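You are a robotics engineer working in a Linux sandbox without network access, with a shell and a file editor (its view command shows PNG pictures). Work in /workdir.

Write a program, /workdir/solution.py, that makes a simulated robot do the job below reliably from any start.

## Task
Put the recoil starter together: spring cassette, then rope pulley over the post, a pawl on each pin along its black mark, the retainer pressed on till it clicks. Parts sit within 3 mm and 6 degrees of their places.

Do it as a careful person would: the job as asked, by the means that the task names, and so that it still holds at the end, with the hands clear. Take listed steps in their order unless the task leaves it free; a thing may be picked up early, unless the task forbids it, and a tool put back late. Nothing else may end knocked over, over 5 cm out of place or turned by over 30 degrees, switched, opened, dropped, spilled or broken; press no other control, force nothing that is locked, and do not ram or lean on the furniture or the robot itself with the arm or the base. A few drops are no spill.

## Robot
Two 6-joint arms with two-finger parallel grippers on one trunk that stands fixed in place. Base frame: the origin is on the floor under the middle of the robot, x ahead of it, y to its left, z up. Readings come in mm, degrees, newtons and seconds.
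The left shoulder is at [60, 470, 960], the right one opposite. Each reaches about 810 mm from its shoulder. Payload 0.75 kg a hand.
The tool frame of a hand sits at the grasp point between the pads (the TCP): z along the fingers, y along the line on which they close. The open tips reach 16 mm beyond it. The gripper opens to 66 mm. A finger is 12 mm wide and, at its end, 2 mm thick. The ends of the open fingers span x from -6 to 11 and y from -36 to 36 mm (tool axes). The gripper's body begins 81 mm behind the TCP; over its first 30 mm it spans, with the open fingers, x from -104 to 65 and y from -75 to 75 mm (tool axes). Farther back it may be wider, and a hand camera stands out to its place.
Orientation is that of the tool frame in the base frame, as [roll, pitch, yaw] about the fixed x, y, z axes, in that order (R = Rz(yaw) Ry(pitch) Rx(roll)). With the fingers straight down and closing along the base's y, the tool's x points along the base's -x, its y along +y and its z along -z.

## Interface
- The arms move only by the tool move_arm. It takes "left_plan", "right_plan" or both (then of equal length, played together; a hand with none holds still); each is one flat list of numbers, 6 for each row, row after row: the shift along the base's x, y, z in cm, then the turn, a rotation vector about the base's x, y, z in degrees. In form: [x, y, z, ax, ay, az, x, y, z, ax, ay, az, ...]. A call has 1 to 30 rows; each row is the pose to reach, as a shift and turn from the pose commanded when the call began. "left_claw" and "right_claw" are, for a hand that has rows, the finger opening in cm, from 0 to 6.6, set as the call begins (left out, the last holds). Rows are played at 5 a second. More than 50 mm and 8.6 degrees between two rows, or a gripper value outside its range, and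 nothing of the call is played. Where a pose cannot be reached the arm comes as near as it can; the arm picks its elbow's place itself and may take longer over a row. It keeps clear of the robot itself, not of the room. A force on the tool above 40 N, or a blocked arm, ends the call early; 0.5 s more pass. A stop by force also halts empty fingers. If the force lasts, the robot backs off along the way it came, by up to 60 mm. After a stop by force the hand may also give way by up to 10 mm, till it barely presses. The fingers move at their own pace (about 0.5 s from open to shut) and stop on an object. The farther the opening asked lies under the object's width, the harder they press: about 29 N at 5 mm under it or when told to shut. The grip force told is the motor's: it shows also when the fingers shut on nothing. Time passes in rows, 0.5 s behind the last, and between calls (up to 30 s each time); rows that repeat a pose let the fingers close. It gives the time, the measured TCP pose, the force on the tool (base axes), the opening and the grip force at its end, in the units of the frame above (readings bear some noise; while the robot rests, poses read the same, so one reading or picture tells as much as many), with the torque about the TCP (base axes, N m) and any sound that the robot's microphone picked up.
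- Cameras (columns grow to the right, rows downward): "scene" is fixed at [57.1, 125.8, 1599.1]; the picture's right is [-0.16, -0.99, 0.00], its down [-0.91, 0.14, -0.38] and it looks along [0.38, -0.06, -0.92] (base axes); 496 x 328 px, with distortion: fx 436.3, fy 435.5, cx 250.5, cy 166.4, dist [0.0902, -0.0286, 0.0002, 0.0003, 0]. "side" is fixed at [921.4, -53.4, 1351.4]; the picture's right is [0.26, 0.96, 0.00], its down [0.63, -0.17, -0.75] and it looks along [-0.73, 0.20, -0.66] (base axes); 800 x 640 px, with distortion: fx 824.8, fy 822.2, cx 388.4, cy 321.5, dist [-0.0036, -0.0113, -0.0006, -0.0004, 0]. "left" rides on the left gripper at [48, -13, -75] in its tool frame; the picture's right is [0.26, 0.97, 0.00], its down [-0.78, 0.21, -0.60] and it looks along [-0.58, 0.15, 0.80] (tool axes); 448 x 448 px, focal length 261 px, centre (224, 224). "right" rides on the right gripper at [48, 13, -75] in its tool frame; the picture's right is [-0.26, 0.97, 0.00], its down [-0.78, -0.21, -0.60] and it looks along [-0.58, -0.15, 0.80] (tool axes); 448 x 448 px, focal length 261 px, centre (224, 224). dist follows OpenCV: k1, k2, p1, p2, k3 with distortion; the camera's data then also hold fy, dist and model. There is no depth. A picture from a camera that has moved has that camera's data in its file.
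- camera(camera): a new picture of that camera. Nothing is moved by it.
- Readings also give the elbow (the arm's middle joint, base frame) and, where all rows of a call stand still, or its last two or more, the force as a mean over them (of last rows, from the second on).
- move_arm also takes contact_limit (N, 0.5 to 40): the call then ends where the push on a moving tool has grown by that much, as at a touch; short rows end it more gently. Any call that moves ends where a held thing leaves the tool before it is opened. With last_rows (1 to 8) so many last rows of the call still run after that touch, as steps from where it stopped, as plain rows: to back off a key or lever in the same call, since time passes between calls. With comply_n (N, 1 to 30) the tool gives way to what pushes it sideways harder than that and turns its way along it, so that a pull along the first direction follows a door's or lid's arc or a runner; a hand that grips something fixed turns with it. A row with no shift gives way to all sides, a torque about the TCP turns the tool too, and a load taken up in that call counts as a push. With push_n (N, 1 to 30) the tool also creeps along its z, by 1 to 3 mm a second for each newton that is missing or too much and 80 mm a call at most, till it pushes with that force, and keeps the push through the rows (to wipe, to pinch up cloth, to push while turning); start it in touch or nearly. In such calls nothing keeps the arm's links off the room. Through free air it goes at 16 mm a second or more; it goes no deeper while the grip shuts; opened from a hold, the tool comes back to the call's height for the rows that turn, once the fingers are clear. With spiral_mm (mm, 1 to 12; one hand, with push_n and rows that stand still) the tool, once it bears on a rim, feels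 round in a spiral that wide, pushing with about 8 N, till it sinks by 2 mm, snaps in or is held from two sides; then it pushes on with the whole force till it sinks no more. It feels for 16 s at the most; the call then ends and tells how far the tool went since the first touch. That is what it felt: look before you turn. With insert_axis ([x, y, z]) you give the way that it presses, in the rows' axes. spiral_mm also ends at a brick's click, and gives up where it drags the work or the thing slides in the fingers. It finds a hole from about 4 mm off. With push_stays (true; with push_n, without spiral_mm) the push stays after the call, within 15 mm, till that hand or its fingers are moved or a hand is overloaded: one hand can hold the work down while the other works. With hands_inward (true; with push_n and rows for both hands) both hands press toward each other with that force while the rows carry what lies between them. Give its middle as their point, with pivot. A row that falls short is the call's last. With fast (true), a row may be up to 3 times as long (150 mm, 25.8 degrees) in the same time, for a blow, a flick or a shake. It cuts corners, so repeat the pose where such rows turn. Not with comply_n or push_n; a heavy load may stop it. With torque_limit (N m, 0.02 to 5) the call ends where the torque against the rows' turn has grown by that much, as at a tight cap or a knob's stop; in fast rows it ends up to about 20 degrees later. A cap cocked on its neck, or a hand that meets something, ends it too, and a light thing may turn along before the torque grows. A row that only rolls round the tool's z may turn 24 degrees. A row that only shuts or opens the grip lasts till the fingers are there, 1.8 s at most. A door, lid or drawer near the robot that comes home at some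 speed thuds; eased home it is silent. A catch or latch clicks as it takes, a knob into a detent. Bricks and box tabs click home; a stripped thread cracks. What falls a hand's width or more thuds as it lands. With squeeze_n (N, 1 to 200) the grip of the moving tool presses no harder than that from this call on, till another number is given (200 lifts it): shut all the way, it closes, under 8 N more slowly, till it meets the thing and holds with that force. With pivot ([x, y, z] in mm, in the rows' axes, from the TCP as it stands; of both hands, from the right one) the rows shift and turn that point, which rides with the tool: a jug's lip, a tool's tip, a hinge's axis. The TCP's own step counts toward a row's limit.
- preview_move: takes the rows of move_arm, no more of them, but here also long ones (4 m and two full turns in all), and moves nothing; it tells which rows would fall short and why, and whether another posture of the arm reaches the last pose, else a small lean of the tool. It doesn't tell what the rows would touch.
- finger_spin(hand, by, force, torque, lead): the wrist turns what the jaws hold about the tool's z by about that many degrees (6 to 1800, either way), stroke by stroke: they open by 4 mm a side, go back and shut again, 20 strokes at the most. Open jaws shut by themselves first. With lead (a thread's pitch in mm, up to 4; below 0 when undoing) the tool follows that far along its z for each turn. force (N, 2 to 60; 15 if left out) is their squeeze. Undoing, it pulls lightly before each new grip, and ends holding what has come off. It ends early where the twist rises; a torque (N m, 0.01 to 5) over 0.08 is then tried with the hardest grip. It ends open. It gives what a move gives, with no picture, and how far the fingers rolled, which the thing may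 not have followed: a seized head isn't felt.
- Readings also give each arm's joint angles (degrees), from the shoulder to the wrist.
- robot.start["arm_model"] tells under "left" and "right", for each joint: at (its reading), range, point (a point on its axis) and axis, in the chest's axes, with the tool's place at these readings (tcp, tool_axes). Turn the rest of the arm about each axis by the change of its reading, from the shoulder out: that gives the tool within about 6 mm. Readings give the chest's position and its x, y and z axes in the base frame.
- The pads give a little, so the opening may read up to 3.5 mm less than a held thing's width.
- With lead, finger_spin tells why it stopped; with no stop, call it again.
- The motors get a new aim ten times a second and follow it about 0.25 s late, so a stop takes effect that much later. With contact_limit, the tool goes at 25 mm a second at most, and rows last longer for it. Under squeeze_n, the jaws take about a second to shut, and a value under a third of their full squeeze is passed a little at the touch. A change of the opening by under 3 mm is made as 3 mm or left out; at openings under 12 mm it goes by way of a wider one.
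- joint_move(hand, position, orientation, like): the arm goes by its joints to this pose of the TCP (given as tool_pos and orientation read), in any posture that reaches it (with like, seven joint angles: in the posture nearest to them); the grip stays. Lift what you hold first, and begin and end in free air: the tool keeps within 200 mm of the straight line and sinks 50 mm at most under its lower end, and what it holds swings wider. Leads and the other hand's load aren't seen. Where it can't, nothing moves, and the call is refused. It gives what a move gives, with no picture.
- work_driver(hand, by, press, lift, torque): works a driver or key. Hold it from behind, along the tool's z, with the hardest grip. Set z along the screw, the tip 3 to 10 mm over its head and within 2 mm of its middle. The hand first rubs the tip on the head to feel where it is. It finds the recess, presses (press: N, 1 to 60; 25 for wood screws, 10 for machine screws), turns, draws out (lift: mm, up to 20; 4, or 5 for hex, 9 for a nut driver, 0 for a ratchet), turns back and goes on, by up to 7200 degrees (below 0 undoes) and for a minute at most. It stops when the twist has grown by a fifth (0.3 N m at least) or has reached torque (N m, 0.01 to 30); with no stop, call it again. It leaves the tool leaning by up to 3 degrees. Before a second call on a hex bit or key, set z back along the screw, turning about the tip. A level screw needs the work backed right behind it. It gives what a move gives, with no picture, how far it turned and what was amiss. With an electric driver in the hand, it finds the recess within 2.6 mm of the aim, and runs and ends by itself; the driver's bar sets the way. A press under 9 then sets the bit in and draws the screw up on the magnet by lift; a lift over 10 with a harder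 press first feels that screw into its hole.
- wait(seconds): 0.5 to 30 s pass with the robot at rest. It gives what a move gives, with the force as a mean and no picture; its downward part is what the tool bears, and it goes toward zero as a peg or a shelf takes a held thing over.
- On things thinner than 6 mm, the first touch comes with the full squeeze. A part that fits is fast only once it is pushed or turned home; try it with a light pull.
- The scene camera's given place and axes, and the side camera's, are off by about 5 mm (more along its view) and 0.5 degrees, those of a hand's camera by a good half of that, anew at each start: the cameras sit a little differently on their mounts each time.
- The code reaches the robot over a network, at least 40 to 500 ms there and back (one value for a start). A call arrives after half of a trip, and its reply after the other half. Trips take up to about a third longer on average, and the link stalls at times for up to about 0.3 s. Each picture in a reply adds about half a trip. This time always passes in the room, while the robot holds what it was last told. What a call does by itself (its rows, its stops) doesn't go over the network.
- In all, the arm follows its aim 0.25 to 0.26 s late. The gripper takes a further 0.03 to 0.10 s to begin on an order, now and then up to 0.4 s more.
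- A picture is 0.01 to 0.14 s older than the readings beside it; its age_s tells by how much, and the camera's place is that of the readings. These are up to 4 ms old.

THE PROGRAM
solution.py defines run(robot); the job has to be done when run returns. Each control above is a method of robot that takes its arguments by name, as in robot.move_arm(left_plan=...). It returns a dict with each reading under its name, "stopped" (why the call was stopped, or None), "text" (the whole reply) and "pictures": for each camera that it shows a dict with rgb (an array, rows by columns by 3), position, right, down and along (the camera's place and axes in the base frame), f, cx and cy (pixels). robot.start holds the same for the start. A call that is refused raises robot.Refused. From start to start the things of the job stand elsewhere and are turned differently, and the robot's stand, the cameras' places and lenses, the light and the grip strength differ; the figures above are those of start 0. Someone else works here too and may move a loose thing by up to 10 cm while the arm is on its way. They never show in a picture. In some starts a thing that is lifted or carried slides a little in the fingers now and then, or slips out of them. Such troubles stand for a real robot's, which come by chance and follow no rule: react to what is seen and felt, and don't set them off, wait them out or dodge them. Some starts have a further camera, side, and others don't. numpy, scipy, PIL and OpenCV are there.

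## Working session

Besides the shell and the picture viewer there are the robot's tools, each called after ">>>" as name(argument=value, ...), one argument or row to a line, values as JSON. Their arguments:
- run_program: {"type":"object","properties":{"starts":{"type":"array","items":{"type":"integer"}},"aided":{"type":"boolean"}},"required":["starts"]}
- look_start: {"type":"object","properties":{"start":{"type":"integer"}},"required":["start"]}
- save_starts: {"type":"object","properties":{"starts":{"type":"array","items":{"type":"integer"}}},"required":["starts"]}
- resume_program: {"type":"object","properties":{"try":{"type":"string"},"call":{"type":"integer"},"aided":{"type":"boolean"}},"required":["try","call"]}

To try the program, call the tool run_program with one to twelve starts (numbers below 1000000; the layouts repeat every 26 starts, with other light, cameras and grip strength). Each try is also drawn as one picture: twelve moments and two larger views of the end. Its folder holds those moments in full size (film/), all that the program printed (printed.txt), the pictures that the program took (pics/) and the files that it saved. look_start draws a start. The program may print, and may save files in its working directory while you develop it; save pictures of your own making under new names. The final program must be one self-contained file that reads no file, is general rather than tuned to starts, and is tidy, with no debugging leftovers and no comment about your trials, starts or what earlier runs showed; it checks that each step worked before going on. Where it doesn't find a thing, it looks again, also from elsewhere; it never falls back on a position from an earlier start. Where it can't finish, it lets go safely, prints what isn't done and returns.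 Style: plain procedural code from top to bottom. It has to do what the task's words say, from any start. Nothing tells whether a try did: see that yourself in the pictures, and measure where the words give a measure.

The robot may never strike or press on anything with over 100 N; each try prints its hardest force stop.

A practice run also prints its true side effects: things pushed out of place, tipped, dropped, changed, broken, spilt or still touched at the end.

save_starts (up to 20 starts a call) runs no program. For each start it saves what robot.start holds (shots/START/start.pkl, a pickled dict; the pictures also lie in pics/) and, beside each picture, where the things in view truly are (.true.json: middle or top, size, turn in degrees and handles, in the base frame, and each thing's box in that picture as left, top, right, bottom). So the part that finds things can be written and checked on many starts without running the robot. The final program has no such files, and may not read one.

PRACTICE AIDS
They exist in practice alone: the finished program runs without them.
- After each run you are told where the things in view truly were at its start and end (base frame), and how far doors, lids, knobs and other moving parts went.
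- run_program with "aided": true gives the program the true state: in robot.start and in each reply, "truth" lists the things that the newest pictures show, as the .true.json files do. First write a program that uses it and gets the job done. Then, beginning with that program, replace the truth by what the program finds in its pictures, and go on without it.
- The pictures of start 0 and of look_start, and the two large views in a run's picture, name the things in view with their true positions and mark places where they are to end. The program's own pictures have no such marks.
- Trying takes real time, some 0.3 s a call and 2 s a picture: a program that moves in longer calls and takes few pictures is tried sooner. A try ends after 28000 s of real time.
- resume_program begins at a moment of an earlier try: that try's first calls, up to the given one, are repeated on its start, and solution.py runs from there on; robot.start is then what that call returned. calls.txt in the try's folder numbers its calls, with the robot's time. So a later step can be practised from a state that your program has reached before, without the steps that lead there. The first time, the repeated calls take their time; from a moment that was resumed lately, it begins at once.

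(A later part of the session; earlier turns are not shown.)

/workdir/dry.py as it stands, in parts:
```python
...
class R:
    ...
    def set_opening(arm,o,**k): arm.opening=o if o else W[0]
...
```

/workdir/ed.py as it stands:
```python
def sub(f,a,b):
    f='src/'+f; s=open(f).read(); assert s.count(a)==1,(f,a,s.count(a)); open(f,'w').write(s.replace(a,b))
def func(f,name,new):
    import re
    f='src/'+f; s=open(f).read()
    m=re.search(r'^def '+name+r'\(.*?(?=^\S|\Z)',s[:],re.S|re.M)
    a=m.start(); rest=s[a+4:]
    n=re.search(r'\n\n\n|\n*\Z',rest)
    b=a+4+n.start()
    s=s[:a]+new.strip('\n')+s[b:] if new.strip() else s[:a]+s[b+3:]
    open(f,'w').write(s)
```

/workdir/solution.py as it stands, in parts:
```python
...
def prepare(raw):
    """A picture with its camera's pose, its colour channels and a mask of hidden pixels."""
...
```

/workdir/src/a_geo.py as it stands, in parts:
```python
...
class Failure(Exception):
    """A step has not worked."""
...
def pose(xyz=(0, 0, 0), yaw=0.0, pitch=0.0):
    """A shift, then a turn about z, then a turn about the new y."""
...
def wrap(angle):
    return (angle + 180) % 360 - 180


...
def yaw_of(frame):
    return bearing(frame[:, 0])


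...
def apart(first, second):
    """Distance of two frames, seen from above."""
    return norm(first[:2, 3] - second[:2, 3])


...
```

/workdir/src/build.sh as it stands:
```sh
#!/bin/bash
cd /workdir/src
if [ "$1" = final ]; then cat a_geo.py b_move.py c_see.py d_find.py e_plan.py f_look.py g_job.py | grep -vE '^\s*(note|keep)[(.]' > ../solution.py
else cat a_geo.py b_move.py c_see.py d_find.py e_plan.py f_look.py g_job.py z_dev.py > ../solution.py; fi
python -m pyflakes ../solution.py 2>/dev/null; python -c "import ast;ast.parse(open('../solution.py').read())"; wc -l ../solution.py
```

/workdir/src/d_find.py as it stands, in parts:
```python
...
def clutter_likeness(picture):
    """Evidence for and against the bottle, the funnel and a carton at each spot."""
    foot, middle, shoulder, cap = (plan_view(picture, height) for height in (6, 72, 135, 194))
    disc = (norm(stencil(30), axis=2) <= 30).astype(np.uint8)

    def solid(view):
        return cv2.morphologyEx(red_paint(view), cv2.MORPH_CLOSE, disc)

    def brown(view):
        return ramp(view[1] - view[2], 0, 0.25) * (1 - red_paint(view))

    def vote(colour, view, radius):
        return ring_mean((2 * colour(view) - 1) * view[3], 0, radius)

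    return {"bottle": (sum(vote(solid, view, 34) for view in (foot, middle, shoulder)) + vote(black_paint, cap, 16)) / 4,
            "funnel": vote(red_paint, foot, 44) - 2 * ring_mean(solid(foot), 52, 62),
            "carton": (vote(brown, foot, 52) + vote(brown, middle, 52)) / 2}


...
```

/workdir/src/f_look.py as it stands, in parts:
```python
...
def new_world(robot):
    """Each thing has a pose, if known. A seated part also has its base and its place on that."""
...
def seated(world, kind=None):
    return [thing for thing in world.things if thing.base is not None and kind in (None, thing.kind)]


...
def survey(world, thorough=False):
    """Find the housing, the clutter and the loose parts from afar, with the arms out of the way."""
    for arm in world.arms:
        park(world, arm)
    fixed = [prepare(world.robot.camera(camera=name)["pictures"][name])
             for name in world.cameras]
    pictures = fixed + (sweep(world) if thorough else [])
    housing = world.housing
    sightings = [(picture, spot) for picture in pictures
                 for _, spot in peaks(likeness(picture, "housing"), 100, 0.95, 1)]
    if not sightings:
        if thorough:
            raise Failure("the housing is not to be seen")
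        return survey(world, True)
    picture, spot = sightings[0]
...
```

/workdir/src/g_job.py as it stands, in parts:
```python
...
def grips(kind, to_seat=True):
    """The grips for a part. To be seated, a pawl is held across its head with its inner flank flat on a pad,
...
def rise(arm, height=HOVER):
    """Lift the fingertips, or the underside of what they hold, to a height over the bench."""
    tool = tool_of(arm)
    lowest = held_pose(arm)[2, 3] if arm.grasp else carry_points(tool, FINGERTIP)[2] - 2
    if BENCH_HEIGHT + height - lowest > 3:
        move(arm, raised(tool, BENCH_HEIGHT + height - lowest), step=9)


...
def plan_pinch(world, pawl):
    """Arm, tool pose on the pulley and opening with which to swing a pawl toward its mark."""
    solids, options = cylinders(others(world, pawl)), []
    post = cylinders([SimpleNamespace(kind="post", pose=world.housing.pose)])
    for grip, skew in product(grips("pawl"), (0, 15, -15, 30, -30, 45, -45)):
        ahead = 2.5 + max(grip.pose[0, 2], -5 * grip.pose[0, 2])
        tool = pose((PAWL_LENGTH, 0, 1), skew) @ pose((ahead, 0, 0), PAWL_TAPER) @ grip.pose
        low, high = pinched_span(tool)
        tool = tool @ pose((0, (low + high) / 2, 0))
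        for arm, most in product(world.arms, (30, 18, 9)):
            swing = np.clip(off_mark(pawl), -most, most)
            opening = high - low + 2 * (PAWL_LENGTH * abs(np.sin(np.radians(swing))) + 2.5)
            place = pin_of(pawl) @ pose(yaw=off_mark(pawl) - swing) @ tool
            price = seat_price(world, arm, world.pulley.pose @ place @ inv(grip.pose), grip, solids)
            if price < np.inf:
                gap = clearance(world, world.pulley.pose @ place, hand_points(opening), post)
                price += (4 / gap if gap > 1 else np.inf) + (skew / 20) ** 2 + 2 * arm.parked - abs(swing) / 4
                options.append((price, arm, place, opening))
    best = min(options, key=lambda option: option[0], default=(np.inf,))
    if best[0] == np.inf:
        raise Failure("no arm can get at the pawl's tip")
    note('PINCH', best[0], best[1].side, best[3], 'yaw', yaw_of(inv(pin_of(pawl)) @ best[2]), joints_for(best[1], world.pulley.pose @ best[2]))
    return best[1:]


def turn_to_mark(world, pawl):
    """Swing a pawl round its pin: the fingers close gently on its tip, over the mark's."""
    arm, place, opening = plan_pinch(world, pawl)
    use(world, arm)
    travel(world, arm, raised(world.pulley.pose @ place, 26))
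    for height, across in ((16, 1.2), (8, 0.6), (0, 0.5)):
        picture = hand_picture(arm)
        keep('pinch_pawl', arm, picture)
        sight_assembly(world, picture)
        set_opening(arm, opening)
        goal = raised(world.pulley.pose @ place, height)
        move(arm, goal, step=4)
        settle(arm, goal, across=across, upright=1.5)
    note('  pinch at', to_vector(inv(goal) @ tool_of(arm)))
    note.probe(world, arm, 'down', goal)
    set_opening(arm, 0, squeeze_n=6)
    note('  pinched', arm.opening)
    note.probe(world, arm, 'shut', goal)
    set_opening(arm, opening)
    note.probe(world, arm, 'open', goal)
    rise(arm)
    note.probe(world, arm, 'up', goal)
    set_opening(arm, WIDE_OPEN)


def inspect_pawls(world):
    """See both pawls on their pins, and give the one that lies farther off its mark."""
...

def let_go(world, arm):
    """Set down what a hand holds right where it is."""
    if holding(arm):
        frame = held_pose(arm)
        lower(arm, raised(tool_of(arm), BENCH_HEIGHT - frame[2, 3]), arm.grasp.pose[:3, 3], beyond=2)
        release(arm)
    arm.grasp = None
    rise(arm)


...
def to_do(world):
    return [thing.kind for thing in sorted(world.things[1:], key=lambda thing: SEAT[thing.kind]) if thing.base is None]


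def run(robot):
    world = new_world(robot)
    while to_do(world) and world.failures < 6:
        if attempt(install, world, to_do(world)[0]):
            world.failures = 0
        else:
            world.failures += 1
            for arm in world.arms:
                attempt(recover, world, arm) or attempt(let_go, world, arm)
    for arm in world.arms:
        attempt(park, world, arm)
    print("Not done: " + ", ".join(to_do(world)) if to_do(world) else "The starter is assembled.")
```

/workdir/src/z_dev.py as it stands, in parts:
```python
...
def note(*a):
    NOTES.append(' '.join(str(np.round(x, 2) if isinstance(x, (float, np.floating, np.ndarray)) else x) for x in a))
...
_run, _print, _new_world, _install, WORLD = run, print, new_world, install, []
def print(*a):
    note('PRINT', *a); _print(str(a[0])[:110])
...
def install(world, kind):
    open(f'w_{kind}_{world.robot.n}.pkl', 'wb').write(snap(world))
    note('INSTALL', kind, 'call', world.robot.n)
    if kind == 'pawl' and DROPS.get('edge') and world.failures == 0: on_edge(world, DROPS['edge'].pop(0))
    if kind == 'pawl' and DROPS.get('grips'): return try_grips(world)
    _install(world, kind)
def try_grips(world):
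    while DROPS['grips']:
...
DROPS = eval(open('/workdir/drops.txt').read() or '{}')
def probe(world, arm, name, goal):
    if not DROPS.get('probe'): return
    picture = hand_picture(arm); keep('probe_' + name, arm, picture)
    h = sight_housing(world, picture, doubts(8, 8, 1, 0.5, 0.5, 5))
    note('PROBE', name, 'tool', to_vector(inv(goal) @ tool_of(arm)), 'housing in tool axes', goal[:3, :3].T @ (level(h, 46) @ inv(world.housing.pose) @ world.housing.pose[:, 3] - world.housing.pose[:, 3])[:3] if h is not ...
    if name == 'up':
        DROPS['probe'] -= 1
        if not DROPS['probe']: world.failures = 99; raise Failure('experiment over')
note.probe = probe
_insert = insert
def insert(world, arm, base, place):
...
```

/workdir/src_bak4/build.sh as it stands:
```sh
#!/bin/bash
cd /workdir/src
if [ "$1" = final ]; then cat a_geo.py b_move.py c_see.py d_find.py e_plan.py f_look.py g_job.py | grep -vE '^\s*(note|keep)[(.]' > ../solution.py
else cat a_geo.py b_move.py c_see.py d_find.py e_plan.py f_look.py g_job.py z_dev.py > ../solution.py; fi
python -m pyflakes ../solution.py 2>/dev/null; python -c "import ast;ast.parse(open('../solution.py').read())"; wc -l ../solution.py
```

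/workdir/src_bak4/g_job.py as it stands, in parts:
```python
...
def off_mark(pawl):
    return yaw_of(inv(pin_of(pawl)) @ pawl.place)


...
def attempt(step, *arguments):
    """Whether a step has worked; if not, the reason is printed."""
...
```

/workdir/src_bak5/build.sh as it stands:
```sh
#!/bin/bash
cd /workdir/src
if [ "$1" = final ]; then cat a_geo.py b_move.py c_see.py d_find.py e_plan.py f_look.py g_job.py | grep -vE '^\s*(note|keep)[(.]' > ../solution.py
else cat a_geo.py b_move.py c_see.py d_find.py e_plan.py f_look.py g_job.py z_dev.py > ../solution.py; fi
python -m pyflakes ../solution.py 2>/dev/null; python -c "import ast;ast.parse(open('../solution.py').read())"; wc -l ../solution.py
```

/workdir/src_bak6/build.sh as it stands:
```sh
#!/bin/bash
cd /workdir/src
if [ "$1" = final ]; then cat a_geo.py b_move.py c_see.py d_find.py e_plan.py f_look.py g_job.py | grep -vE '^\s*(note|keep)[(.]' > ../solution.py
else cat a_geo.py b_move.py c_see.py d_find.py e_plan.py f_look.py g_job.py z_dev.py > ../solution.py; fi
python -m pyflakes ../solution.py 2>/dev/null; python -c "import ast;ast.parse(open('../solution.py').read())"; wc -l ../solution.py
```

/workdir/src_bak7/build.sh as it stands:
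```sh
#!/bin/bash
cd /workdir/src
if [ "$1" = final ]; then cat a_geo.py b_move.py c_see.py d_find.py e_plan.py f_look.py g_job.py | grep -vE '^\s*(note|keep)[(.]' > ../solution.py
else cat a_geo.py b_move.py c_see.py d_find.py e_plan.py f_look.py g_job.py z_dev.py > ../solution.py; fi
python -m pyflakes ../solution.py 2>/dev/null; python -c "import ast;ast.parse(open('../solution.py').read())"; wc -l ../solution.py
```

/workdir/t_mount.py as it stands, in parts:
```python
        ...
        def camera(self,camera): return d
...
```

```bash
cd /workdir && grep -E "PROBE|MARKS|PINCH|pinched|\[.*probe" runs/051_start140/notes.txt | tr -s ' ' | cut -c1-200
```

```text
 MARKS 2 [4.52 0.63]
PINCH 0.45 right 14.65 yaw -15.0 [59.9 38.75 91.99 7.03 52.23 25.51]
 [5 probe_down t=452.1]
PROBE down tool [-0.69 0.21 -1.06 0.05 -0.25 0.09] housing in tool axes [ 0.02 0.08 -0.09] [0.1, -1.5, 0.3] [60.02 38.69 91.91 6.81 52.18 25.45]
 pinched 5.2
 [6 probe_shut t=454.9]
PROBE shut tool [-0.33 1.65 -1.2 -0.04 -0.26 -0.01] housing in tool axes [-0.72 -1.29 -0.21] [-0.3, 0.3, 1.2] [60.16 38.69 91.86 6.92 52.18 25.43]
 [7 probe_open t=456.9]
PROBE open tool [-0.41 1.6 -1.31 -0.04 -0.26 -0.01] housing in tool axes [-0.72 -1.33 -0.15] [-0.5, -0.2, -1.0] [60.15 38.69 91.84 6.92 52.2 25.42]
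 [8 probe_up t=459.0]
PROBE up tool [ -0.53 2.62 -26.18 -0.3 -0.53 -0.02] housing in tool axes [-0.57 -1.94 0.17] [-0.1, 1.1, -4.9] [60.09 35.9 91.26 6.95 55.22 25.47]
 MARKS 2 [0.95 0.87]
```

```bash
cd /workdir && cat > _t.py <<'EOF'
import glob,re,numpy as np
np.set_printoptions(precision=2,suppress=True,linewidth=200)
def nums(l): return [float(x) for x in re.findall(r'-?\d+\.?\d*',l)]
rows=[]
for r in sorted(glob.glob('runs/038_*')+glob.glob('runs/04[4589]_*')+glob.glob('runs/050_*')):
    L=open(r+'/notes.txt').read().split('\n'); cur=None; last=None; hq=None
    for l in L:
        if l.startswith('  housing q'): hq=nums(l)
        if l.startswith('  MARKS 2'):
            m=nums(l)[1:]
            if cur and 'w' in cur:
                k=int(np.argmax(np.abs(last))); 
                print(r[5:],cur['side'],'yaw %5.0f'%cur['yaw'],'tilt %4.0f'%cur['tilt'],'before %6.1f'%last[k],'after %6.1f'%m[k],'other %5.1f'%(m[1-k]-last[1-k]),'at',np.array(cur['at'][:3]),'w',cur['w'],'shift %.1f'%np.hypot(*hq[1:3]))
                rows.append((cur['yaw'],last[k],m[k]))
            cur=None; last=m
        if l.startswith('PINCH'):
            n=nums(l); cur=dict(side=l.split()[2][0],yaw=n[2],tilt=180-n[4]-n[5]-n[7])
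        if l.startswith('  pinch at') and cur: cur['at']=nums(l)
        if l.startswith('  pinched') and cur: cur['w']=nums(l)[0]
rows=np.array(rows); print(len(rows),rows[:,2].std())
EOF
python _t.py
```

```text
038_start105 r yaw   165 tilt   23 before   -4.0 after    0.8 other   3.5 at [-1.06 -0.13 -0.76] w 5.0 shift 1.9
038_start107 r yaw   180 tilt   -6 before  -11.0 after    5.2 other   0.3 at [-0.68  0.34 -0.14] w 5.1 shift 0.2
038_start107 r yaw   180 tilt   -6 before    5.2 after    0.2 other  -0.9 at [0.19 0.04 0.82] w 5.5 shift 0.2
038_start108 r yaw   180 tilt   -5 before  -22.6 after   -2.6 other  -0.7 at [-1.53  0.01  1.01] w 5.3 shift 0.4
038_start108 r yaw    -0 tilt    5 before   -8.9 after   -1.1 other   0.3 at [-0.3   1.07 -0.51] w 5.0 shift 0.7
038_start109 l yaw    -0 tilt    5 before    6.1 after   -5.1 other  -0.6 at [-0.83  0.07 -0.95] w 5.0 shift 0.9
038_start109 l yaw    -0 tilt    5 before   -5.1 after   -2.3 other  -0.2 at [-0.97  0.14 -0.04] w 5.3 shift 0.9
038_start111 r yaw   -15 tilt   26 before   16.8 after   -3.1 other   3.3 at [ 0.33  0.57 -0.53] w 4.6 shift 1.5
038_start111 r yaw    -0 tilt   22 before   -9.7 after   -0.8 other  -0.7 at [ 0.17 -0.42 -1.  ] w 5.3 shift 0.1
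038_start111 r yaw   180 tilt   27 before   -3.9 after    1.8 other  -0.9 at [-0.23  0.35 -0.15] w 4.6 shift 0.6
038_start114 r yaw   -15 tilt   -3 before   -8.8 after   -2.9 other   0.1 at [0.47 0.48 0.62] w 5.3 shift 1.5
045_start144 r yaw  -180 tilt    0 before  -10.4 after    0.6 other   0.8 at [ 0.36  0.17 -0.08] w 5.1 shift 0.5
045_start145 r yaw    -0 tilt    7 before   -5.5 after    1.0 other   1.6 at [-0.09 -0.42 -0.86] w 5.1 shift 0.5
045_start146 l yaw    -0 tilt    3 before    5.9 after    0.3 other   0.0 at [-0.72  0.6  -0.7 ] w 5.6 shift 0.3
045_start148 l yaw    -0 tilt    5 before    3.9 after    1.8 other  -1.0 at [-0.58 -0.14 -0.82] w 5.4 shift 1.4
045_start149 l yaw    -0 tilt    1 before   -9.4 after    1.9 other  -0.0 at [-1.22 -0.8  -0.22] w 4.9 shift 0.4
045_start151 l yaw   165 tilt    3 before  -13.4 after   -8.3 other   6.6 at [ 0.13 -0.21 -0.7 ] w 5.6 shift 2.0
045_start151 l yaw   -15 tilt   -5 before    9.3 after   -3.6 other   5.3 at [-0.08 -0.84 -0.81] w 4.8 shift 1.0
045_start151 l yaw    -0 tilt    3 before   -3.6 after    0.7 other  -0.6 at [ 0.14 -0.57  1.09] w 5.2 shift 0.4
045_start152 l yaw    -0 tilt    5 before   -5.9 after    2.1 other   0.7 at [-1.25 -0.29 -0.8 ] w 5.2 shift 0.3
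045_start153 r yaw   180 tilt   15 before   -6.6 after    1.1 other  -0.3 at [ 1.   -0.89  0.04] w 5.5 shift 1.8
048_start155 r yaw    -0 tilt    5 before  -12.1 after    4.8 other   1.3 at [-0.16 -0.71 -0.94] w 5.4 shift 0.3
048_start155 r yaw    -0 tilt    5 before    4.8 after    3.9 other  -1.6 at [-1.47 -0.25 -0.09] w 5.3 shift 0.5
048_start155 r yaw    -0 tilt    5 before    3.9 after   -2.2 other   1.4 at [-0.98 -0.11  1.06] w 5.8 shift 0.4
048_start156 l yaw    -0 tilt    3 before    2.4 after    3.5 other  -0.0 at [-0.88 -0.31 -1.33] w 5.3 shift 0.5
048_start156 l yaw    -0 tilt    3 before    3.5 after    2.7 other  -0.9 at [-1.29 -0.2   0.69] w 5.5 shift 0.5
048_start157 r yaw    -0 tilt   12 before   -3.2 after    0.7 other   1.2 at [-0.48 -1.03 -1.24] w 5.0 shift 0.8
048_start158 l yaw    -0 tilt    4 before   -2.7 after   -0.2 other  -0.3 at [-0.52  0.14 -0.99] w 5.4 shift 0.2
048_start159 r yaw   180 tilt   -6 before    6.4 after    1.3 other  -0.8 at [-1.26  0.17 -0.78] w 5.3 shift 0.8
048_start159 r yaw    -0 tilt    4 before   -3.1 after   -3.8 other   0.4 at [-0.35  0.52 -1.35] w 5.6 shift 0.4
048_start159 r yaw    -0 tilt    4 before   -3.8 after    1.4 other   0.1 at [ 1.9  -0.03  0.5 ] w 4.7 shift 0.6
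048_start161 l yaw  -180 tilt   13 before    4.5 after    1.9 other  -0.5 at [-0.05 -0.22  1.24] w 5.5 shift 0.3
048_start162 r yaw   -15 tilt   -0 before  -10.3 after   -7.7 other  -0.0 at [-1.13 -0.86 -0.53] w 4.6 shift 2.9
048_start162 r yaw   -15 tilt   -5 before   -7.7 after   -3.2 other   1.9 at [0.83 0.4  1.12] w 5.5 shift 3.2
048_start162 r yaw    -0 tilt    3 before   -3.2 after    2.4 other   0.9 at [ 0.17 -0.29  0.04] w 5.3 shift 0.4
048_start164 l yaw    -0 tilt    3 before    2.6 after   -0.4 other  -0.1 at [-0.52 -0.44  0.31] w 5.6 shift 0.5
048_start165 l yaw  -180 tilt   -1 before   -5.1 after   -1.2 other   0.1 at [-0.56 -0.31  1.44] w 5.3 shift 0.4
048_start166 r yaw   180 tilt   -3 before   -5.3 after   -3.5 other  -0.7 at [ 0.37 -0.08 -0.2 ] w 5.2 shift 0.9
048_start166 r yaw   -15 tilt   -3 before    4.0 after   -0.1 other   0.6 at [-0.93  0.61  0.12] w 5.9 shift 1.0
048_start166 r yaw   180 tilt   -3 before   -2.9 after    0.3 other  -0.3 at [-1.31  0.51 -0.74] w 5.2 shift 0.7
049_start128 l yaw    -0 tilt    5 before   10.3 after    0.7 other   0.4 at [-1.06 -0.02 -0.29] w 4.8 shift 0.3
050_start129 r yaw   180 tilt    9 before    4.3 after   -0.1 other  -0.8 at [-0.68 -0.68  0.9 ] w 5.4 shift 0.2
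050_start130 l yaw    -0 tilt    4 before   -3.9 after   -1.7 other   0.6 at [-0.63  0.39  0.83] w 5.5 shift 0.7
050_start131 r yaw    -0 tilt   11 before   -7.0 after   -0.6 other  -0.8 at [-0.55  0.13 -0.72] w 5.8 shift 0.6
050_start132 l yaw    -0 tilt    4 before   -6.7 after    1.7 other   0.2 at [ 0.29 -0.13  0.42] w 4.8 shift 0.7
050_start135 l yaw    -0 tilt    4 before   -3.6 after    4.0 other   0.5 at [0.57 0.26 0.74] w 5.1 shift 0.2
050_start135 l yaw    -0 tilt    5 before    4.0 after    8.4 other  -0.1 at [-0.24 -0.78 -0.56] w 5.4 shift 0.8
050_start135 l yaw    -0 tilt    5 before    8.4 after    3.0 other   0.5 at [-0.09 -0.66  0.97] w 4.8 shift 0.3
050_start135 l yaw    -0 tilt    5 before    3.0 after    2.8 other  -0.9 at [-0.16 -0.45 -1.45] w 5.1 shift 0.1
050_start137 r yaw    -0 tilt   22 before   -6.4 after    3.2 other   1.1 at [ 0.55 -0.12  1.27] w 4.9 shift 0.9
050_start137 r yaw    -0 tilt   22 before    3.2 after    3.3 other   0.7 at [ 0.37  0.04 -0.3 ] w 4.9 shift 0.5
050_start137 r yaw    -0 tilt   22 before    3.3 after    2.1 other   0.8 at [-0.63  0.83 -0.96] w 5.8 shift 0.6
050_start138 l yaw    -0 tilt    3 before   -6.4 after   -0.9 other   1.0 at [-0.09 -0.7   0.22] w 4.6 shift 0.9
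050_start139 l yaw    -0 tilt    4 before  -10.5 after   -2.6 other  -0.8 at [0.32 0.98 1.08] w 5.6 shift 0.9
050_start139 l yaw  -180 tilt   -1 before   -3.7 after    1.3 other  -0.4 at [0.14 0.56 0.3 ] w 5.6 shift 0.3
050_start139 l yaw    -0 tilt    4 before   -3.0 after   -3.5 other   0.1 at [-1.3  -0.45  0.46] w 5.9 shift 0.5
050_start139 l yaw    -0 tilt    4 before   -3.5 after    2.0 other   1.5 at [ 0.04 -0.   -0.75] w 5.0 shift 0.8
050_start139 l yaw  -180 tilt   -1 before    2.9 after    1.6 other   1.4 at [-0.65  0.2  -0.71] w 5.2 shift 0.5
050_start139 l yaw    -0 tilt    4 before    2.7 after   -0.8 other  -0.5 at [ 0.16  0.01 -0.03] w 5.3 shift 0.8
050_start140 r yaw   -15 tilt   -3 before    4.4 after   -4.2 other   1.0 at [-0.32  0.17  0.9 ] w 4.8 shift 2.5
050_start140 r yaw   -15 tilt   -3 before   -4.2 after   -9.9 other   4.0 at [-0.12  0.73 -1.13] w 5.3 shift 3.3
050_start140 r yaw   -15 tilt   -3 before   -9.9 after    3.2 other   0.7 at [-1.19  0.28 -0.33] w 5.5 shift 0.9
050_start140 r yaw   180 tilt   -3 before    6.3 after   -3.2 other  -0.4 at [-0.28  0.6  -0.38] w 5.2 shift 0.7
050_start140 r yaw   180 tilt   -3 before   -3.2 after   -1.2 other   1.2 at [0.49 0.45 0.84] w 5.2 shift 0.9
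050_start140 r yaw   -15 tilt   -2 before    4.0 after   -8.7 other  -0.1 at [-1.14  0.51 -0.19] w 5.4 shift 3.1
050_start140 r yaw   -15 tilt   -2 before   -8.7 after   -6.5 other   1.7 at [-0.83 -0.29  1.15] w 5.5 shift 2.9
050_start140 r yaw   -15 tilt   -2 before   -6.5 after   -9.3 other  -0.4 at [0.24 0.64 1.22] w 5.4 shift 2.9
050_start140 r yaw   -15 tilt    2 before   -9.3 after  -10.3 other   1.3 at [-0.12 -0.85  0.47] w 4.9 shift 5.6
050_start140 r yaw   -15 tilt    2 before  -10.3 after   -7.2 other   0.5 at [-0.03  1.48 -1.02] w 5.9 shift 0.5
050_start140 r yaw   -15 tilt   -2 before   -7.2 after   -6.9 other   0.6 at [0.15 0.54 0.73] w 4.9 shift 3.1
050_start140 r yaw    -0 tilt    6 before   -6.9 after    3.7 other   0.2 at [-0.11  0.41  0.03] w 5.0 shift 1.2
050_start140 r yaw    -0 tilt    5 before    3.7 after    3.5 other   0.1 at [ 0.04 -0.5   0.38] w 5.4 shift 1.4
050_start140 r yaw    -0 tilt    5 before    3.5 after    1.9 other  -1.1 at [-0.26  0.83  0.44] w 6.2 shift 1.3
73 3.838004061172751
```

```bash
cd /workdir && cat > _e.py <<'EOF'
from ed import *
sub('g_job.py','''    note.probe(world, arm, 'down', goal)
    set_opening(arm, 0, squeeze_n=6)
    note('  pinched', arm.opening)
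    note.probe(world, arm, 'shut', goal)
    set_opening(arm, opening)
    note.probe(world, arm, 'open', goal)
    rise(arm)
    note.probe(world, arm, 'up', goal)
''','''    set_opening(arm, note.shut(arm, opening), squeeze_n=6)
    note('  pinched', arm.opening)
    set_opening(arm, opening)
    rise(arm)
''')
sub('g_job.py','''product(grips("pawl"), (0, 15, -15, 30, -30, 45, -45))''','''product(grips("pawl"), note.skews)''')
sub('g_job.py','''        tool = tool @ pose((0, (low + high) / 2, 0))
''','''        tool = tool @ pose((0, (low + high) / 2, 0))
        note.spans[round(yaw_of(tool)) % 180] = high - low
''')
s=open('src/z_dev.py').read()
a=s.index('def probe'); b=s.index('_insert = insert')
s=s[:a]+'''note.skews, note.spans, note.slack = (0, 15, -15, 30, -30, 45, -45), {}, None
note.shut = lambda arm, opening: 0 if note.slack is None else note.spans[note.skews[0] % 180] + note.slack + opening - arm.opening
def try_pinches(world):
    global pin_of
    true_pin = pin_of
    inspect_pawls(world)
    for k, (skew, slack) in enumerate(DROPS['pinch']):
        pawl = seated(world, 'pawl')[k // 4 % 2]
        was = off_mark(pawl)
        target = -np.sign(was) * world.chance.uniform(2, 5)
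        note.skews, note.slack = (skew,), slack
        pin_of = lambda p: true_pin(p) @ pose(yaw=target * (p is pawl))
        h, y = world.housing.pose, yaw_of(world.pulley.pose)
        ok = attempt(turn_to_mark, world, pawl)
        pin_of = true_pin
        inspect_pawls(world)
        note('RESULT', skew, slack, ok, 'swing', target - was, 'error', off_mark(pawl) - target, 'shift', apart(h, world.housing.pose), 'pulley', wrap(yaw_of(world.pulley.pose) - y))
    world.failures = 99; raise Failure('experiment over')
'''+s[b:]
s=s.replace("    _install(world, kind)\n","    if kind == 'retainer' and DROPS.get('pinch'): return try_pinches(world)\n    _install(world, kind)\n")
open('src/z_dev.py','w').write(s)
EOF
python _e.py && src/build.sh && echo "{'pinch':[(0,None),(0,0.6),(0,0.6),(0,None)]*4+[(-15,0.6),(-8,None),(-8,0.6),(-15,0.6)]*2}" > drops.txt
```

```text
1930 ../solution.py
```

>>> resume_program(
  try="050_start140",
  call=233,
)

```text
start 140: the program ran to its end; ended at 1192 s after 487 calls; force stops 0; side effects: none; picture: runs/052_start140/film.png
truly, at the start (base frame, mm): starter housing middle [298.0, -79.0, 729.0], turned -142.0 degrees; spring cassette middle [437.0, 88.0, 707.0], turned 24.0 degrees; rope pulley middle [299.0, 122.0, 718.0], turned -94.0 degrees; starter pawl middle [525.0, 122.0, 706.0], turned 49.0 degrees; starter pawl middle [443.0, 17.0, 706.0], turned 31.0 degrees; retainer middle [441.0, -186.0, 709.0], turned 103.0 degrees; fuel bottle cap middle [600.0, 150.0, 886.0], turned -90.0 degrees; fuel bottle middle [600.0, 150.0, 797.0], turned -90.0 degrees; hose clips carton middle [565.0, -155.0, 737.0], turned -76.0 degrees; funnel middle [620.0, 10.0, 752.0], turned -90.0 degrees
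truly, at the end (base frame, mm): starter housing middle [301.0, -83.0, 729.0], turned -143.0 degrees; rope pulley middle [294.0, -74.0, 732.0], turned -68.0 degrees; starter pawl middle [306.0, -85.0, 743.0], turned -53.0 degrees; starter pawl middle [281.0, -62.0, 743.0], turned 119.0 degrees; retainer middle [441.0, -186.0, 709.0], turned 103.0 degrees; spark plugs carton middle [565.0, 725.0, 729.0], turned -99.0 degrees
Trouble: experiment over.
Not done: retainer
```

```bash
cd /workdir && grep -E "RESULT|pinched|pinch at" runs/052_start140/notes.txt | tr -s ' ' | paste - - - | cut -c1-200
```

```text
 pinch at [ 1.42 -0.42 0.06 0.16 -0.05 0.18]	 pinched 5.4	RESULT 0 None True swing -8.62 error 3.08 shift 0.12 pulley 1.43
 pinch at [ 0.08 -0.51 -0.59 0.25 -0.28 -0.19]	 pinched 6.6	RESULT 0 0.6 True swing 4.28 error 5.79 shift 0.15 pulley -1.38
 pinch at [-0.71 -0.8 -0.2 0.16 -0.05 0.16]	 pinched 7.0	RESULT 0 0.6 True swing -11.56 error 1.1 shift 0.31 pulley 0.93
 pinch at [ 0.04 -0.27 0.02 0.03 -0.41 0.07]	 pinched 5.9	RESULT 0 None True swing 4.92 error -2.85 shift 0.21 pulley 1.21
 pinch at [ 0.38 0.27 -0.73 0.05 0.27 -0.08]	 pinched 5.0	RESULT 0 None True swing 5.08 error 1.42 shift 0.26 pulley -2.21
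 pinch at [-0.19 0.12 -0.23 -0.13 -0.09 0.16]	 pinched 4.2	RESULT 0 0.6 True swing -9.06 error 3.2 shift 0.03 pulley -0.62
 pinch at [-1.03 -0.16 -0.67 -0.01 -0.52 0.06]	 pinched 4.6	RESULT 0 0.6 True swing -3.04 error -1.82 shift 0.2 pulley 0.2
 pinch at [ 0.22 -0.32 0.05 0.51 0.11 -0.18]	 pinched 4.9	RESULT 0 None True swing 8.92 error 0.05 shift 0.23 pulley -1.1
 pinch at [-0.94 -0.58 0.17 -0.15 -0.12 0.33]	 pinched 5.3	RESULT 0 None True swing -10.22 error 1.0 shift 0.23 pulley -0.02
 pinch at [ 0.23 -0.09 0.21 -0.02 -0.17 -0.09]	 pinched 5.3	RESULT 0 0.6 True swing 5.67 error 2.33 shift 0.17 pulley -1.83
 pinch at [-0.1 -0.41 0.77 0.26 -0.39 -0.01]	 pinched 5.6	RESULT 0 0.6 True swing -9.55 error 5.72 shift 0.25 pulley -1.59
 pinch at [-0.54 0.22 -1.38 -0. -0.15 -0.2 ]	 pinched 5.4	RESULT 0 None True swing -5.78 error 2.94 shift 0.25 pulley -0.44
 pinch at [-0.67 0.14 0.55 0.12 0.09 0.16]	 pinched 5.6	RESULT 0 None True swing -10.14 error -2.44 shift 0.07 pulley 0.99
 pinch at [-0.85 0.42 -0.52 -0.14 -0.2 -0. ]	 pinched 5.8	RESULT 0 0.6 True swing 10.08 error -1.79 shift 0.2 pulley -1.24
 pinch at [ 1.23 -0.21 0.91 0.11 0.03 0.07]	 pinched 5.2	RESULT 0 0.6 True swing -4.96 error -0.01 shift 0.37 pulley 0.75
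 pinch at [-1.02 0.9 -0.31 0.2 0. -0.12]	 pinched 5.0	RESULT 0 None True swing 5.78 error -1.98 shift 0.52 pulley -0.33
 pinch at [ 0. 0.25 0.14 0.26 -0.35 -0. ]	 pinched 6.2	RESULT -15 0.6 True swing 5.95 error -2.33 shift 0.42 pulley -2.13
 pinch at [-0.63 -0.32 -0.91 0.02 -0.29 0.13]	 pinched 5.8	RESULT -8 None True swing -6.32 error 4.1 shift 0.46 pulley -1.16
 pinch at [-0.86 0.03 0.14 0.22 -0.13 0.06]	 pinched 6.0	RESULT -8 0.6 True swing -3.09 error -0.25 shift 0.09 pulley -1.48
 pinch at [ 0.3 0.24 1.08 -0.21 0.07 -0.06]	 pinched 7.0	RESULT -15 0.6 True swing 5.78 error -8.8 shift 2.14 pulley -2.42
 pinch at [-0.28 -0.58 0.11 0.26 -0.03 0.2 ]	 pinched 5.4	RESULT -15 0.6 True swing -9.65 error -3.51 shift 0.41 pulley -2.41
 pinch at [ 0.53 0.56 0.05 -0.15 0.25 0.46]	 pinched 5.0	RESULT -8 None True swing 9.62 error -3.25 shift 0.26 pulley 0.29
 pinch at [-0.41 -0. 0.75 -0.01 -0.08 0.08]	 pinched 8.2	RESULT -8 0.6 True swing 3.82 error -3.9 shift 0.17 pulley 0.07
 pinch at [ 0.29 -0.57 -0.45 -0.16 -0.25 0.04]	 pinched 6.1	RESULT -15 0.6 True swing 4.45 error -0.67 shift 0.34 pulley -0.36
```

```bash
cd /workdir && cat > _e.py <<'EOF'
from ed import *
sub('g_job.py','note.shut(arm, opening)','0')
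sub('g_job.py','note.skews','(0, 10, -10, 20, -20, 30, -30, 45, -45)')
sub('g_job.py','''        note.spans[round(yaw_of(tool)) % 180] = high - low
''','')
sub('g_job.py','(skew / 20) ** 2','(skew / 7) ** 2')
sub('g_job.py','''    """Arm, tool pose on the pulley and opening with which to swing a pawl toward its mark."""''','''    """Arm, tool pose on the pulley and opening with which to swing a pawl toward its mark.
    Pads that stand askew to the pawl would twist it against its pin, so that is a last resort."""''')
s=open('src/z_dev.py').read()
a=s.index('note.skews, note.spans'); b=s.index('_insert = insert')
s=s[:a]+s[b:]
s=s.replace("    if kind == 'retainer' and DROPS.get('pinch'): return try_pinches(world)\n","")
open('src/z_dev.py','w').write(s)
EOF
python _e.py && src/build.sh && : > drops.txt && python dry.py 'range(0,26)' > _dry.txt; grep -v "PLAN\|PINCH" _dry.txt | cut -c1-150; grep PINCH _dry.txt | awk '{print $6}' | sort | uniq -c; for s in 136 137 138 139; do grep -B8 PRINT runs/050_start$s/notes.txt | head -9 | tr -s ' ' | cut -c1-150; done
```

```text
1911 ../solution.py
0 ok housing [385.  95.] rows 1576 cpu 8 carton 29 out 0 ways ['82', '131']
1 ok housing [476. -22.] rows 1208 cpu 3 carton 40 out 0 ways []
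2 ok housing [440.  91.] rows 1468 cpu 6 carton 43 out -16 ways ['42', '41']
3 ok housing [397. -77.] rows 1674 cpu 5 carton 39 out 0 ways []
4 ok housing [424. -97.] rows 1259 cpu 5 carton 53 out 0 ways []
5 ok housing [515. 105.] rows 1595 cpu 4 carton 99 out 0 ways []
6 ok housing [428. -66.] rows 1578 cpu 6 carton 11 out -49 ways ['46', '78']
7 ok housing [516. -19.] rows 1528 cpu 5 carton 99 out -30 ways ['75', '37', '31']
8 ok housing [409.  69.] rows 1597 cpu 5 carton 41 out 0 ways []
9 ok housing [474. 138.] rows 1193 cpu 4 carton 99 out -6 ways []
10 ok housing [288. -67.] rows 1487 cpu 6 carton 25 out -16 ways ['12', '14', '15', '17', '52']
11 ok housing [343.  20.] rows 1327 cpu 5 carton 10 out -16 ways ['80', '53']
12 ok housing [ 509. -136.] rows 2043 cpu 6 carton 53 out -37 ways ['26', '16']
13 ok housing [444. 176.] rows 1126 cpu 4 carton 6 out -2 ways ['36', '40']
14 ok housing [410. -63.] rows 1520 cpu 5 carton 35 out -9 ways ['12']
15 ok housing [388. -40.] rows 1629 cpu 5 carton 36 out -17 ways ['10']
16 ok housing [433. 106.] rows 1236 cpu 4 carton 11 out 0 ways ['41']
17 ok housing [487.  13.] rows 1822 cpu 5 carton 21 out -13 ways []
18 ok housing [479.  69.] rows 1496 cpu 5 carton 49 out 0 ways ['20', '23']
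19 ok housing [422. 100.] rows 1749 cpu 6 carton 6 out -15 ways []
20 ok housing [449.  13.] rows 1342 cpu 6 carton 40 out -27 ways ['127', '105', '45', '26']
21 ok housing [491. 132.] rows 1339 cpu 4 carton 28 out -9 ways []
22 ok housing [417.  42.] rows 1436 cpu 5 carton 6 out -9 ways []
23 ok housing [444.  34.] rows 1591 cpu 6 carton 26 out 0 ways ['59', '45', '59']
24 ok housing [448.  67.] rows 1803 cpu 6 carton 99 out 0 ways ['53', '32']
25 ok housing [395. -14.] rows 1424 cpu 4 carton 64 out -1 ways []
     24 -0
      1 -10
      9 -180
     18 180
PLAN pawl 2.59 right tilt 15 w 10.5 seat [17. 0.] [56.76 62.2 54.37 -1.8 49.13 9.45]
 way 0 37.02 2
 way 0 22.06 2
 [39 over_pawl t=409.6]
 over 0.84 [-1.12 0.06 -0.38 -0.09 0.34 0.2 ] -0.94
 [40 over_pawl t=413.0]
 over 0.21 [ -7.12 -1.53 0.96 -0.01 -0.01 -18. ] 0.02

PRINT Trouble: the pawl is not where it was.
PLAN pawl 4.13 right tilt 20 w 10.5 seat [17. 0.] [61.79 58.12 63.65 -5.4 36.98 19.52]
 way 0 37.9 2
 way 0 31.35 2
 [32 over_pawl t=336.8]
 over 0.94 [ 0.92 0.53 0.31 -0.01 0.1 -0.77] 0.2
 [33 over_pawl t=340.3]
 over 0.16 [-0.3 -2.92 -0.2 -0.01 0.01 18.46] 0.0

PRINT Trouble: the pawl is not where it was.
 direct inf relay 1.55 easiest 0.29
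PLAN pawl 1.55 right tilt 0 w 10.5 relay [360. -40.] [48.35 44.16 91.37 -1.09 46.08 66.78]
 way 0 36.85 2
 [39 over_pawl t=339.1]
 over 0.98 [-0.37 -0.38 -0.31 0.03 0.27 -0.29] -0.76
 [40 over_pawl t=342.2]
 over 0.15 [ 5.23 6.23 0.76 0. 0. -6. ] -0.0

PRINT Trouble: the pawl is not where it was.
 pulley off [0.45 0.13] [array([-0.62, -0.05]), array([0.64, 0.23])]
 MARKS 2 [2.02 2.91]
 way 0 4.12 2
 [63 over_retainer t=498.9]
 over 0.76 [-0.5 -0.36 -1.1 0.49 0.18 0.01] -1.73
 [64 over_retainer t=502.6]
 over 0.18 [ 4.09 -3.76 1.83 0.01 -0.09 0. ] 0.1

PRINT Trouble: the retainer is not where it was.
```

```bash
cd /workdir && for s in 136 137 138 139; do grep -E "  sight (pawl|retainer)|PRINT" runs/050_start$s/notes.txt | tr -s ' ' | cut -c1-110; echo; done; src/build.sh final; awk 'length>120 {print FILENAME": "FNR": "length}' solution.py; python - <<'EOF'
import ast,re
src=open('/workdir/solution.py').read(); t=ast.parse(src)
names=[n.name for n in t.body if isinstance(n,(ast.FunctionDef,ast.ClassDef))]
for n in t.body:
    if isinstance(n,ast.Assign):
        for x in ast.walk(n.targets[0]):
            if isinstance(x,ast.Name): names.append(x.id)
for n in names:
    if len(re.findall(r'\b'+n+r'\b',src))<2: print('unused',n)
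# unused locals
for f in ast.walk(t):
    if isinstance(f,ast.FunctionDef):
        st={x.id for x in ast.walk(f) if isinstance(x,ast.Name) and isinstance(x.ctx,ast.Store)}|{a.arg for a in f.args.args}
        ld={x.id for x in ast.walk(f) if isinstance(x,ast.Name) and isinstance(x.ctx,ast.Load)}
        for v in st-ld-{'_'}: print(f.name,v)
EOF
grep -n "note\|keep(" solution.py
```

```text
 sight pawl [ 446. -180.] 1.61 1.0 [ 450.12 -173.61 702.09] -110.83
 sight pawl [576. 68.] 1.47 1.0 [581.7 64.23 701.88] 135.19
 sight pawl [404. 46.] 1.55 1.0 [401.09 38.63 701.44] 60.32
PRINT Trouble: the pawl is not where it was.
 sight pawl [450. 140.] 0.63 0.39 [445.87 137.1 701.98] -117.87
 sight pawl [400.49 37.68] 0 0.26 [406.86 39.76 702.02] -103.73
 sight pawl [444. 126.] 1.39 0.97 [443.12 122.91 701.67] 60.08
 sight pawl [406. 46.] 1.56 1.0 [402.58 38.88 701.51] 59.98
 sight retainer [572. -68.] 1.43 0.94 [576.96 -66.14 702.14] -0.0
PRINT The starter is assembled.

 sight pawl [512. 134.] 1.5 1.0 [519.78 135.4 702.48] -158.77
 sight pawl [364. 66.] 1.57 1.0 [361.58 59.08 701.89] 59.42
PRINT Trouble: the pawl is not where it was.
 sight pawl [302. 126.] 1.12 1.0 [299.98 120.59 701.98] 73.42
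 sight pawl [ 492. -226.] 1.42 1.0 [ 488.55 -223.83 701.58] -19.73
 sight retainer [ 440. -146.] 1.41 0.91 [ 442.46 -145.03 701.74] -0.0
PRINT The starter is assembled.

 sight pawl [482. -20.] 1.52 1.0 [489.94 -24.02 701.79] 159.03
 sight pawl [440. 194.] 1.55 1.0 [438.96 198.76 701.7 ] -58.82
 sight pawl [ 364. -134.] 1.48 1.0 [ 358.79 -130.83 701.55] -29.02
PRINT Trouble: the pawl is not where it was.
 sight pawl [ 406. -180.] 1.56 1.0 [ 407.02 -178.5 702.2 ] -58.16
 sight pawl [356. -36.] 1.59 1.0 [359.78 -40.32 701.82] 120.11
 sight retainer [306. 10.] 1.4 0.78 [306.87 9.58 702.98] 0.0
PRINT The starter is assembled.

 sight pawl [368. 90.] 1.54 0.96 [367.92 95.21 701.64] -78.41
 sight pawl [558. -26.] 1.44 0.84 [554.47 -24.47 701.8 ] -22.82
 sight pawl [414. 236.] 1.62 1.0 [420.22 240.02 701.56] -139.76
 sight retainer [336. 352.] 1.38 0.72 [339.59 353.02 701.37] 0.0
PRINT Trouble: the retainer is not where it was.
 sight retainer [358. 398.] 1.38 0.83 [362.56 397.4 702.12] -0.0
PRINT The starter is assembled.

1756 ../solution.py
solution.py: 699: 121
unused run
let_go world
1208:    """The part of a kind, not yet noted as seated, that a picture shows nearest to a spot, or None."""
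```

```bash
cd /workdir && sed -n 699p solution.py && cat > _e.py <<'EOF'
from ed import *
sub('d_find.py','''    return {"bottle": (sum(vote(solid, view, 34) for view in (foot, middle, shoulder)) + vote(black_paint, cap, 16)) / 4,
''','''    body = sum(vote(solid, view, 34) for view in (foot, middle, shoulder))
    return {"bottle": (body + vote(black_paint, cap, 16)) / 4,
''')
sub('g_job.py','def let_go(world, arm):','def let_go(arm):')
func('g_job.py','run','''
def run(robot):
    world = new_world(robot)
    for _ in range(40):
        if not to_do(world) or world.failures == 6:
            break
        if attempt(install, world, to_do(world)[0]):
            world.failures = 0
        else:
            world.failures += 1
            for arm in world.arms:
                if not attempt(recover, world, arm):
                    attempt(let_go, arm)
    for arm in world.arms:
        attempt(park, world, arm)
    print("Not done: " + ", ".join(to_do(world)) if to_do(world) else "The starter is assembled.")
''')
sub('f_look.py','''    fixed = [prepare(world.robot.camera(camera=name)["pictures"][name])
             for name in world.cameras]
''','''    fixed = [prepare(world.robot.camera(camera=name)["pictures"][name]) for name in world.cameras]
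''')
EOF
python _e.py && src/build.sh && cat drops.txt
```

```text
    return {"bottle": (sum(vote(solid, view, 34) for view in (foot, middle, shoulder)) + vote(black_paint, cap, 16)) / 4,
1914 ../solution.py
```

>>> run_program(
  starts=[141],
)

```text
start 141: the program ran to its end; ended at 671 s after 382 calls; force stops 0; side effects: none; picture: runs/053_start141/film.png
truly, at the start (base frame, mm): starter housing middle [331.0, 30.0, 729.0], turned 48.0 degrees; spring cassette middle [342.0, 250.0, 707.0], turned -158.0 degrees; rope pulley middle [395.0, 157.0, 718.0], turned 46.0 degrees; starter pawl middle [454.0, -43.0, 706.0], turned 164.0 degrees; starter pawl middle [411.0, -99.0, 706.0], turned -21.0 degrees; retainer middle [507.0, 65.0, 709.0], turned 29.0 degrees; fuel bottle cap middle [389.0, 389.0, 886.0], turned -45.0 degrees; fuel bottle middle [389.0, 389.0, 797.0], turned -45.0 degrees; funnel middle [502.0, 304.0, 752.0], turned -45.0 degrees; hose clips carton middle [580.0, 148.0, 737.0], turned -31.0 degrees
truly, at the end (base frame, mm): starter housing middle [260.0, 74.0, 729.0], turned 45.0 degrees; spring cassette middle [267.0, 67.0, 711.0], turned -128.0 degrees; rope pulley middle [267.0, 67.0, 732.0], turned 61.0 degrees; starter pawl middle [266.0, 50.0, 743.0], turned -107.0 degrees; starter pawl middle [268.0, 85.0, 743.0], turned 73.0 degrees; retainer middle [267.0, 67.0, 756.0], turned -93.0 degrees; fuel bottle cap middle [389.0, 389.0, 886.0], turned -45.0 degrees; fuel bottle middle [389.0, 389.0, 797.0], turned -45.0 degrees; parts scale middle [580.0, 594.0, 711.0], turned -45.0 degrees
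truly, parts that move: parts scale tare button slides from 0 (shut) to 2 (open) mm: -0 at the start, -0 to -0 on the way, -0 at the end
The starter is assembled.
```

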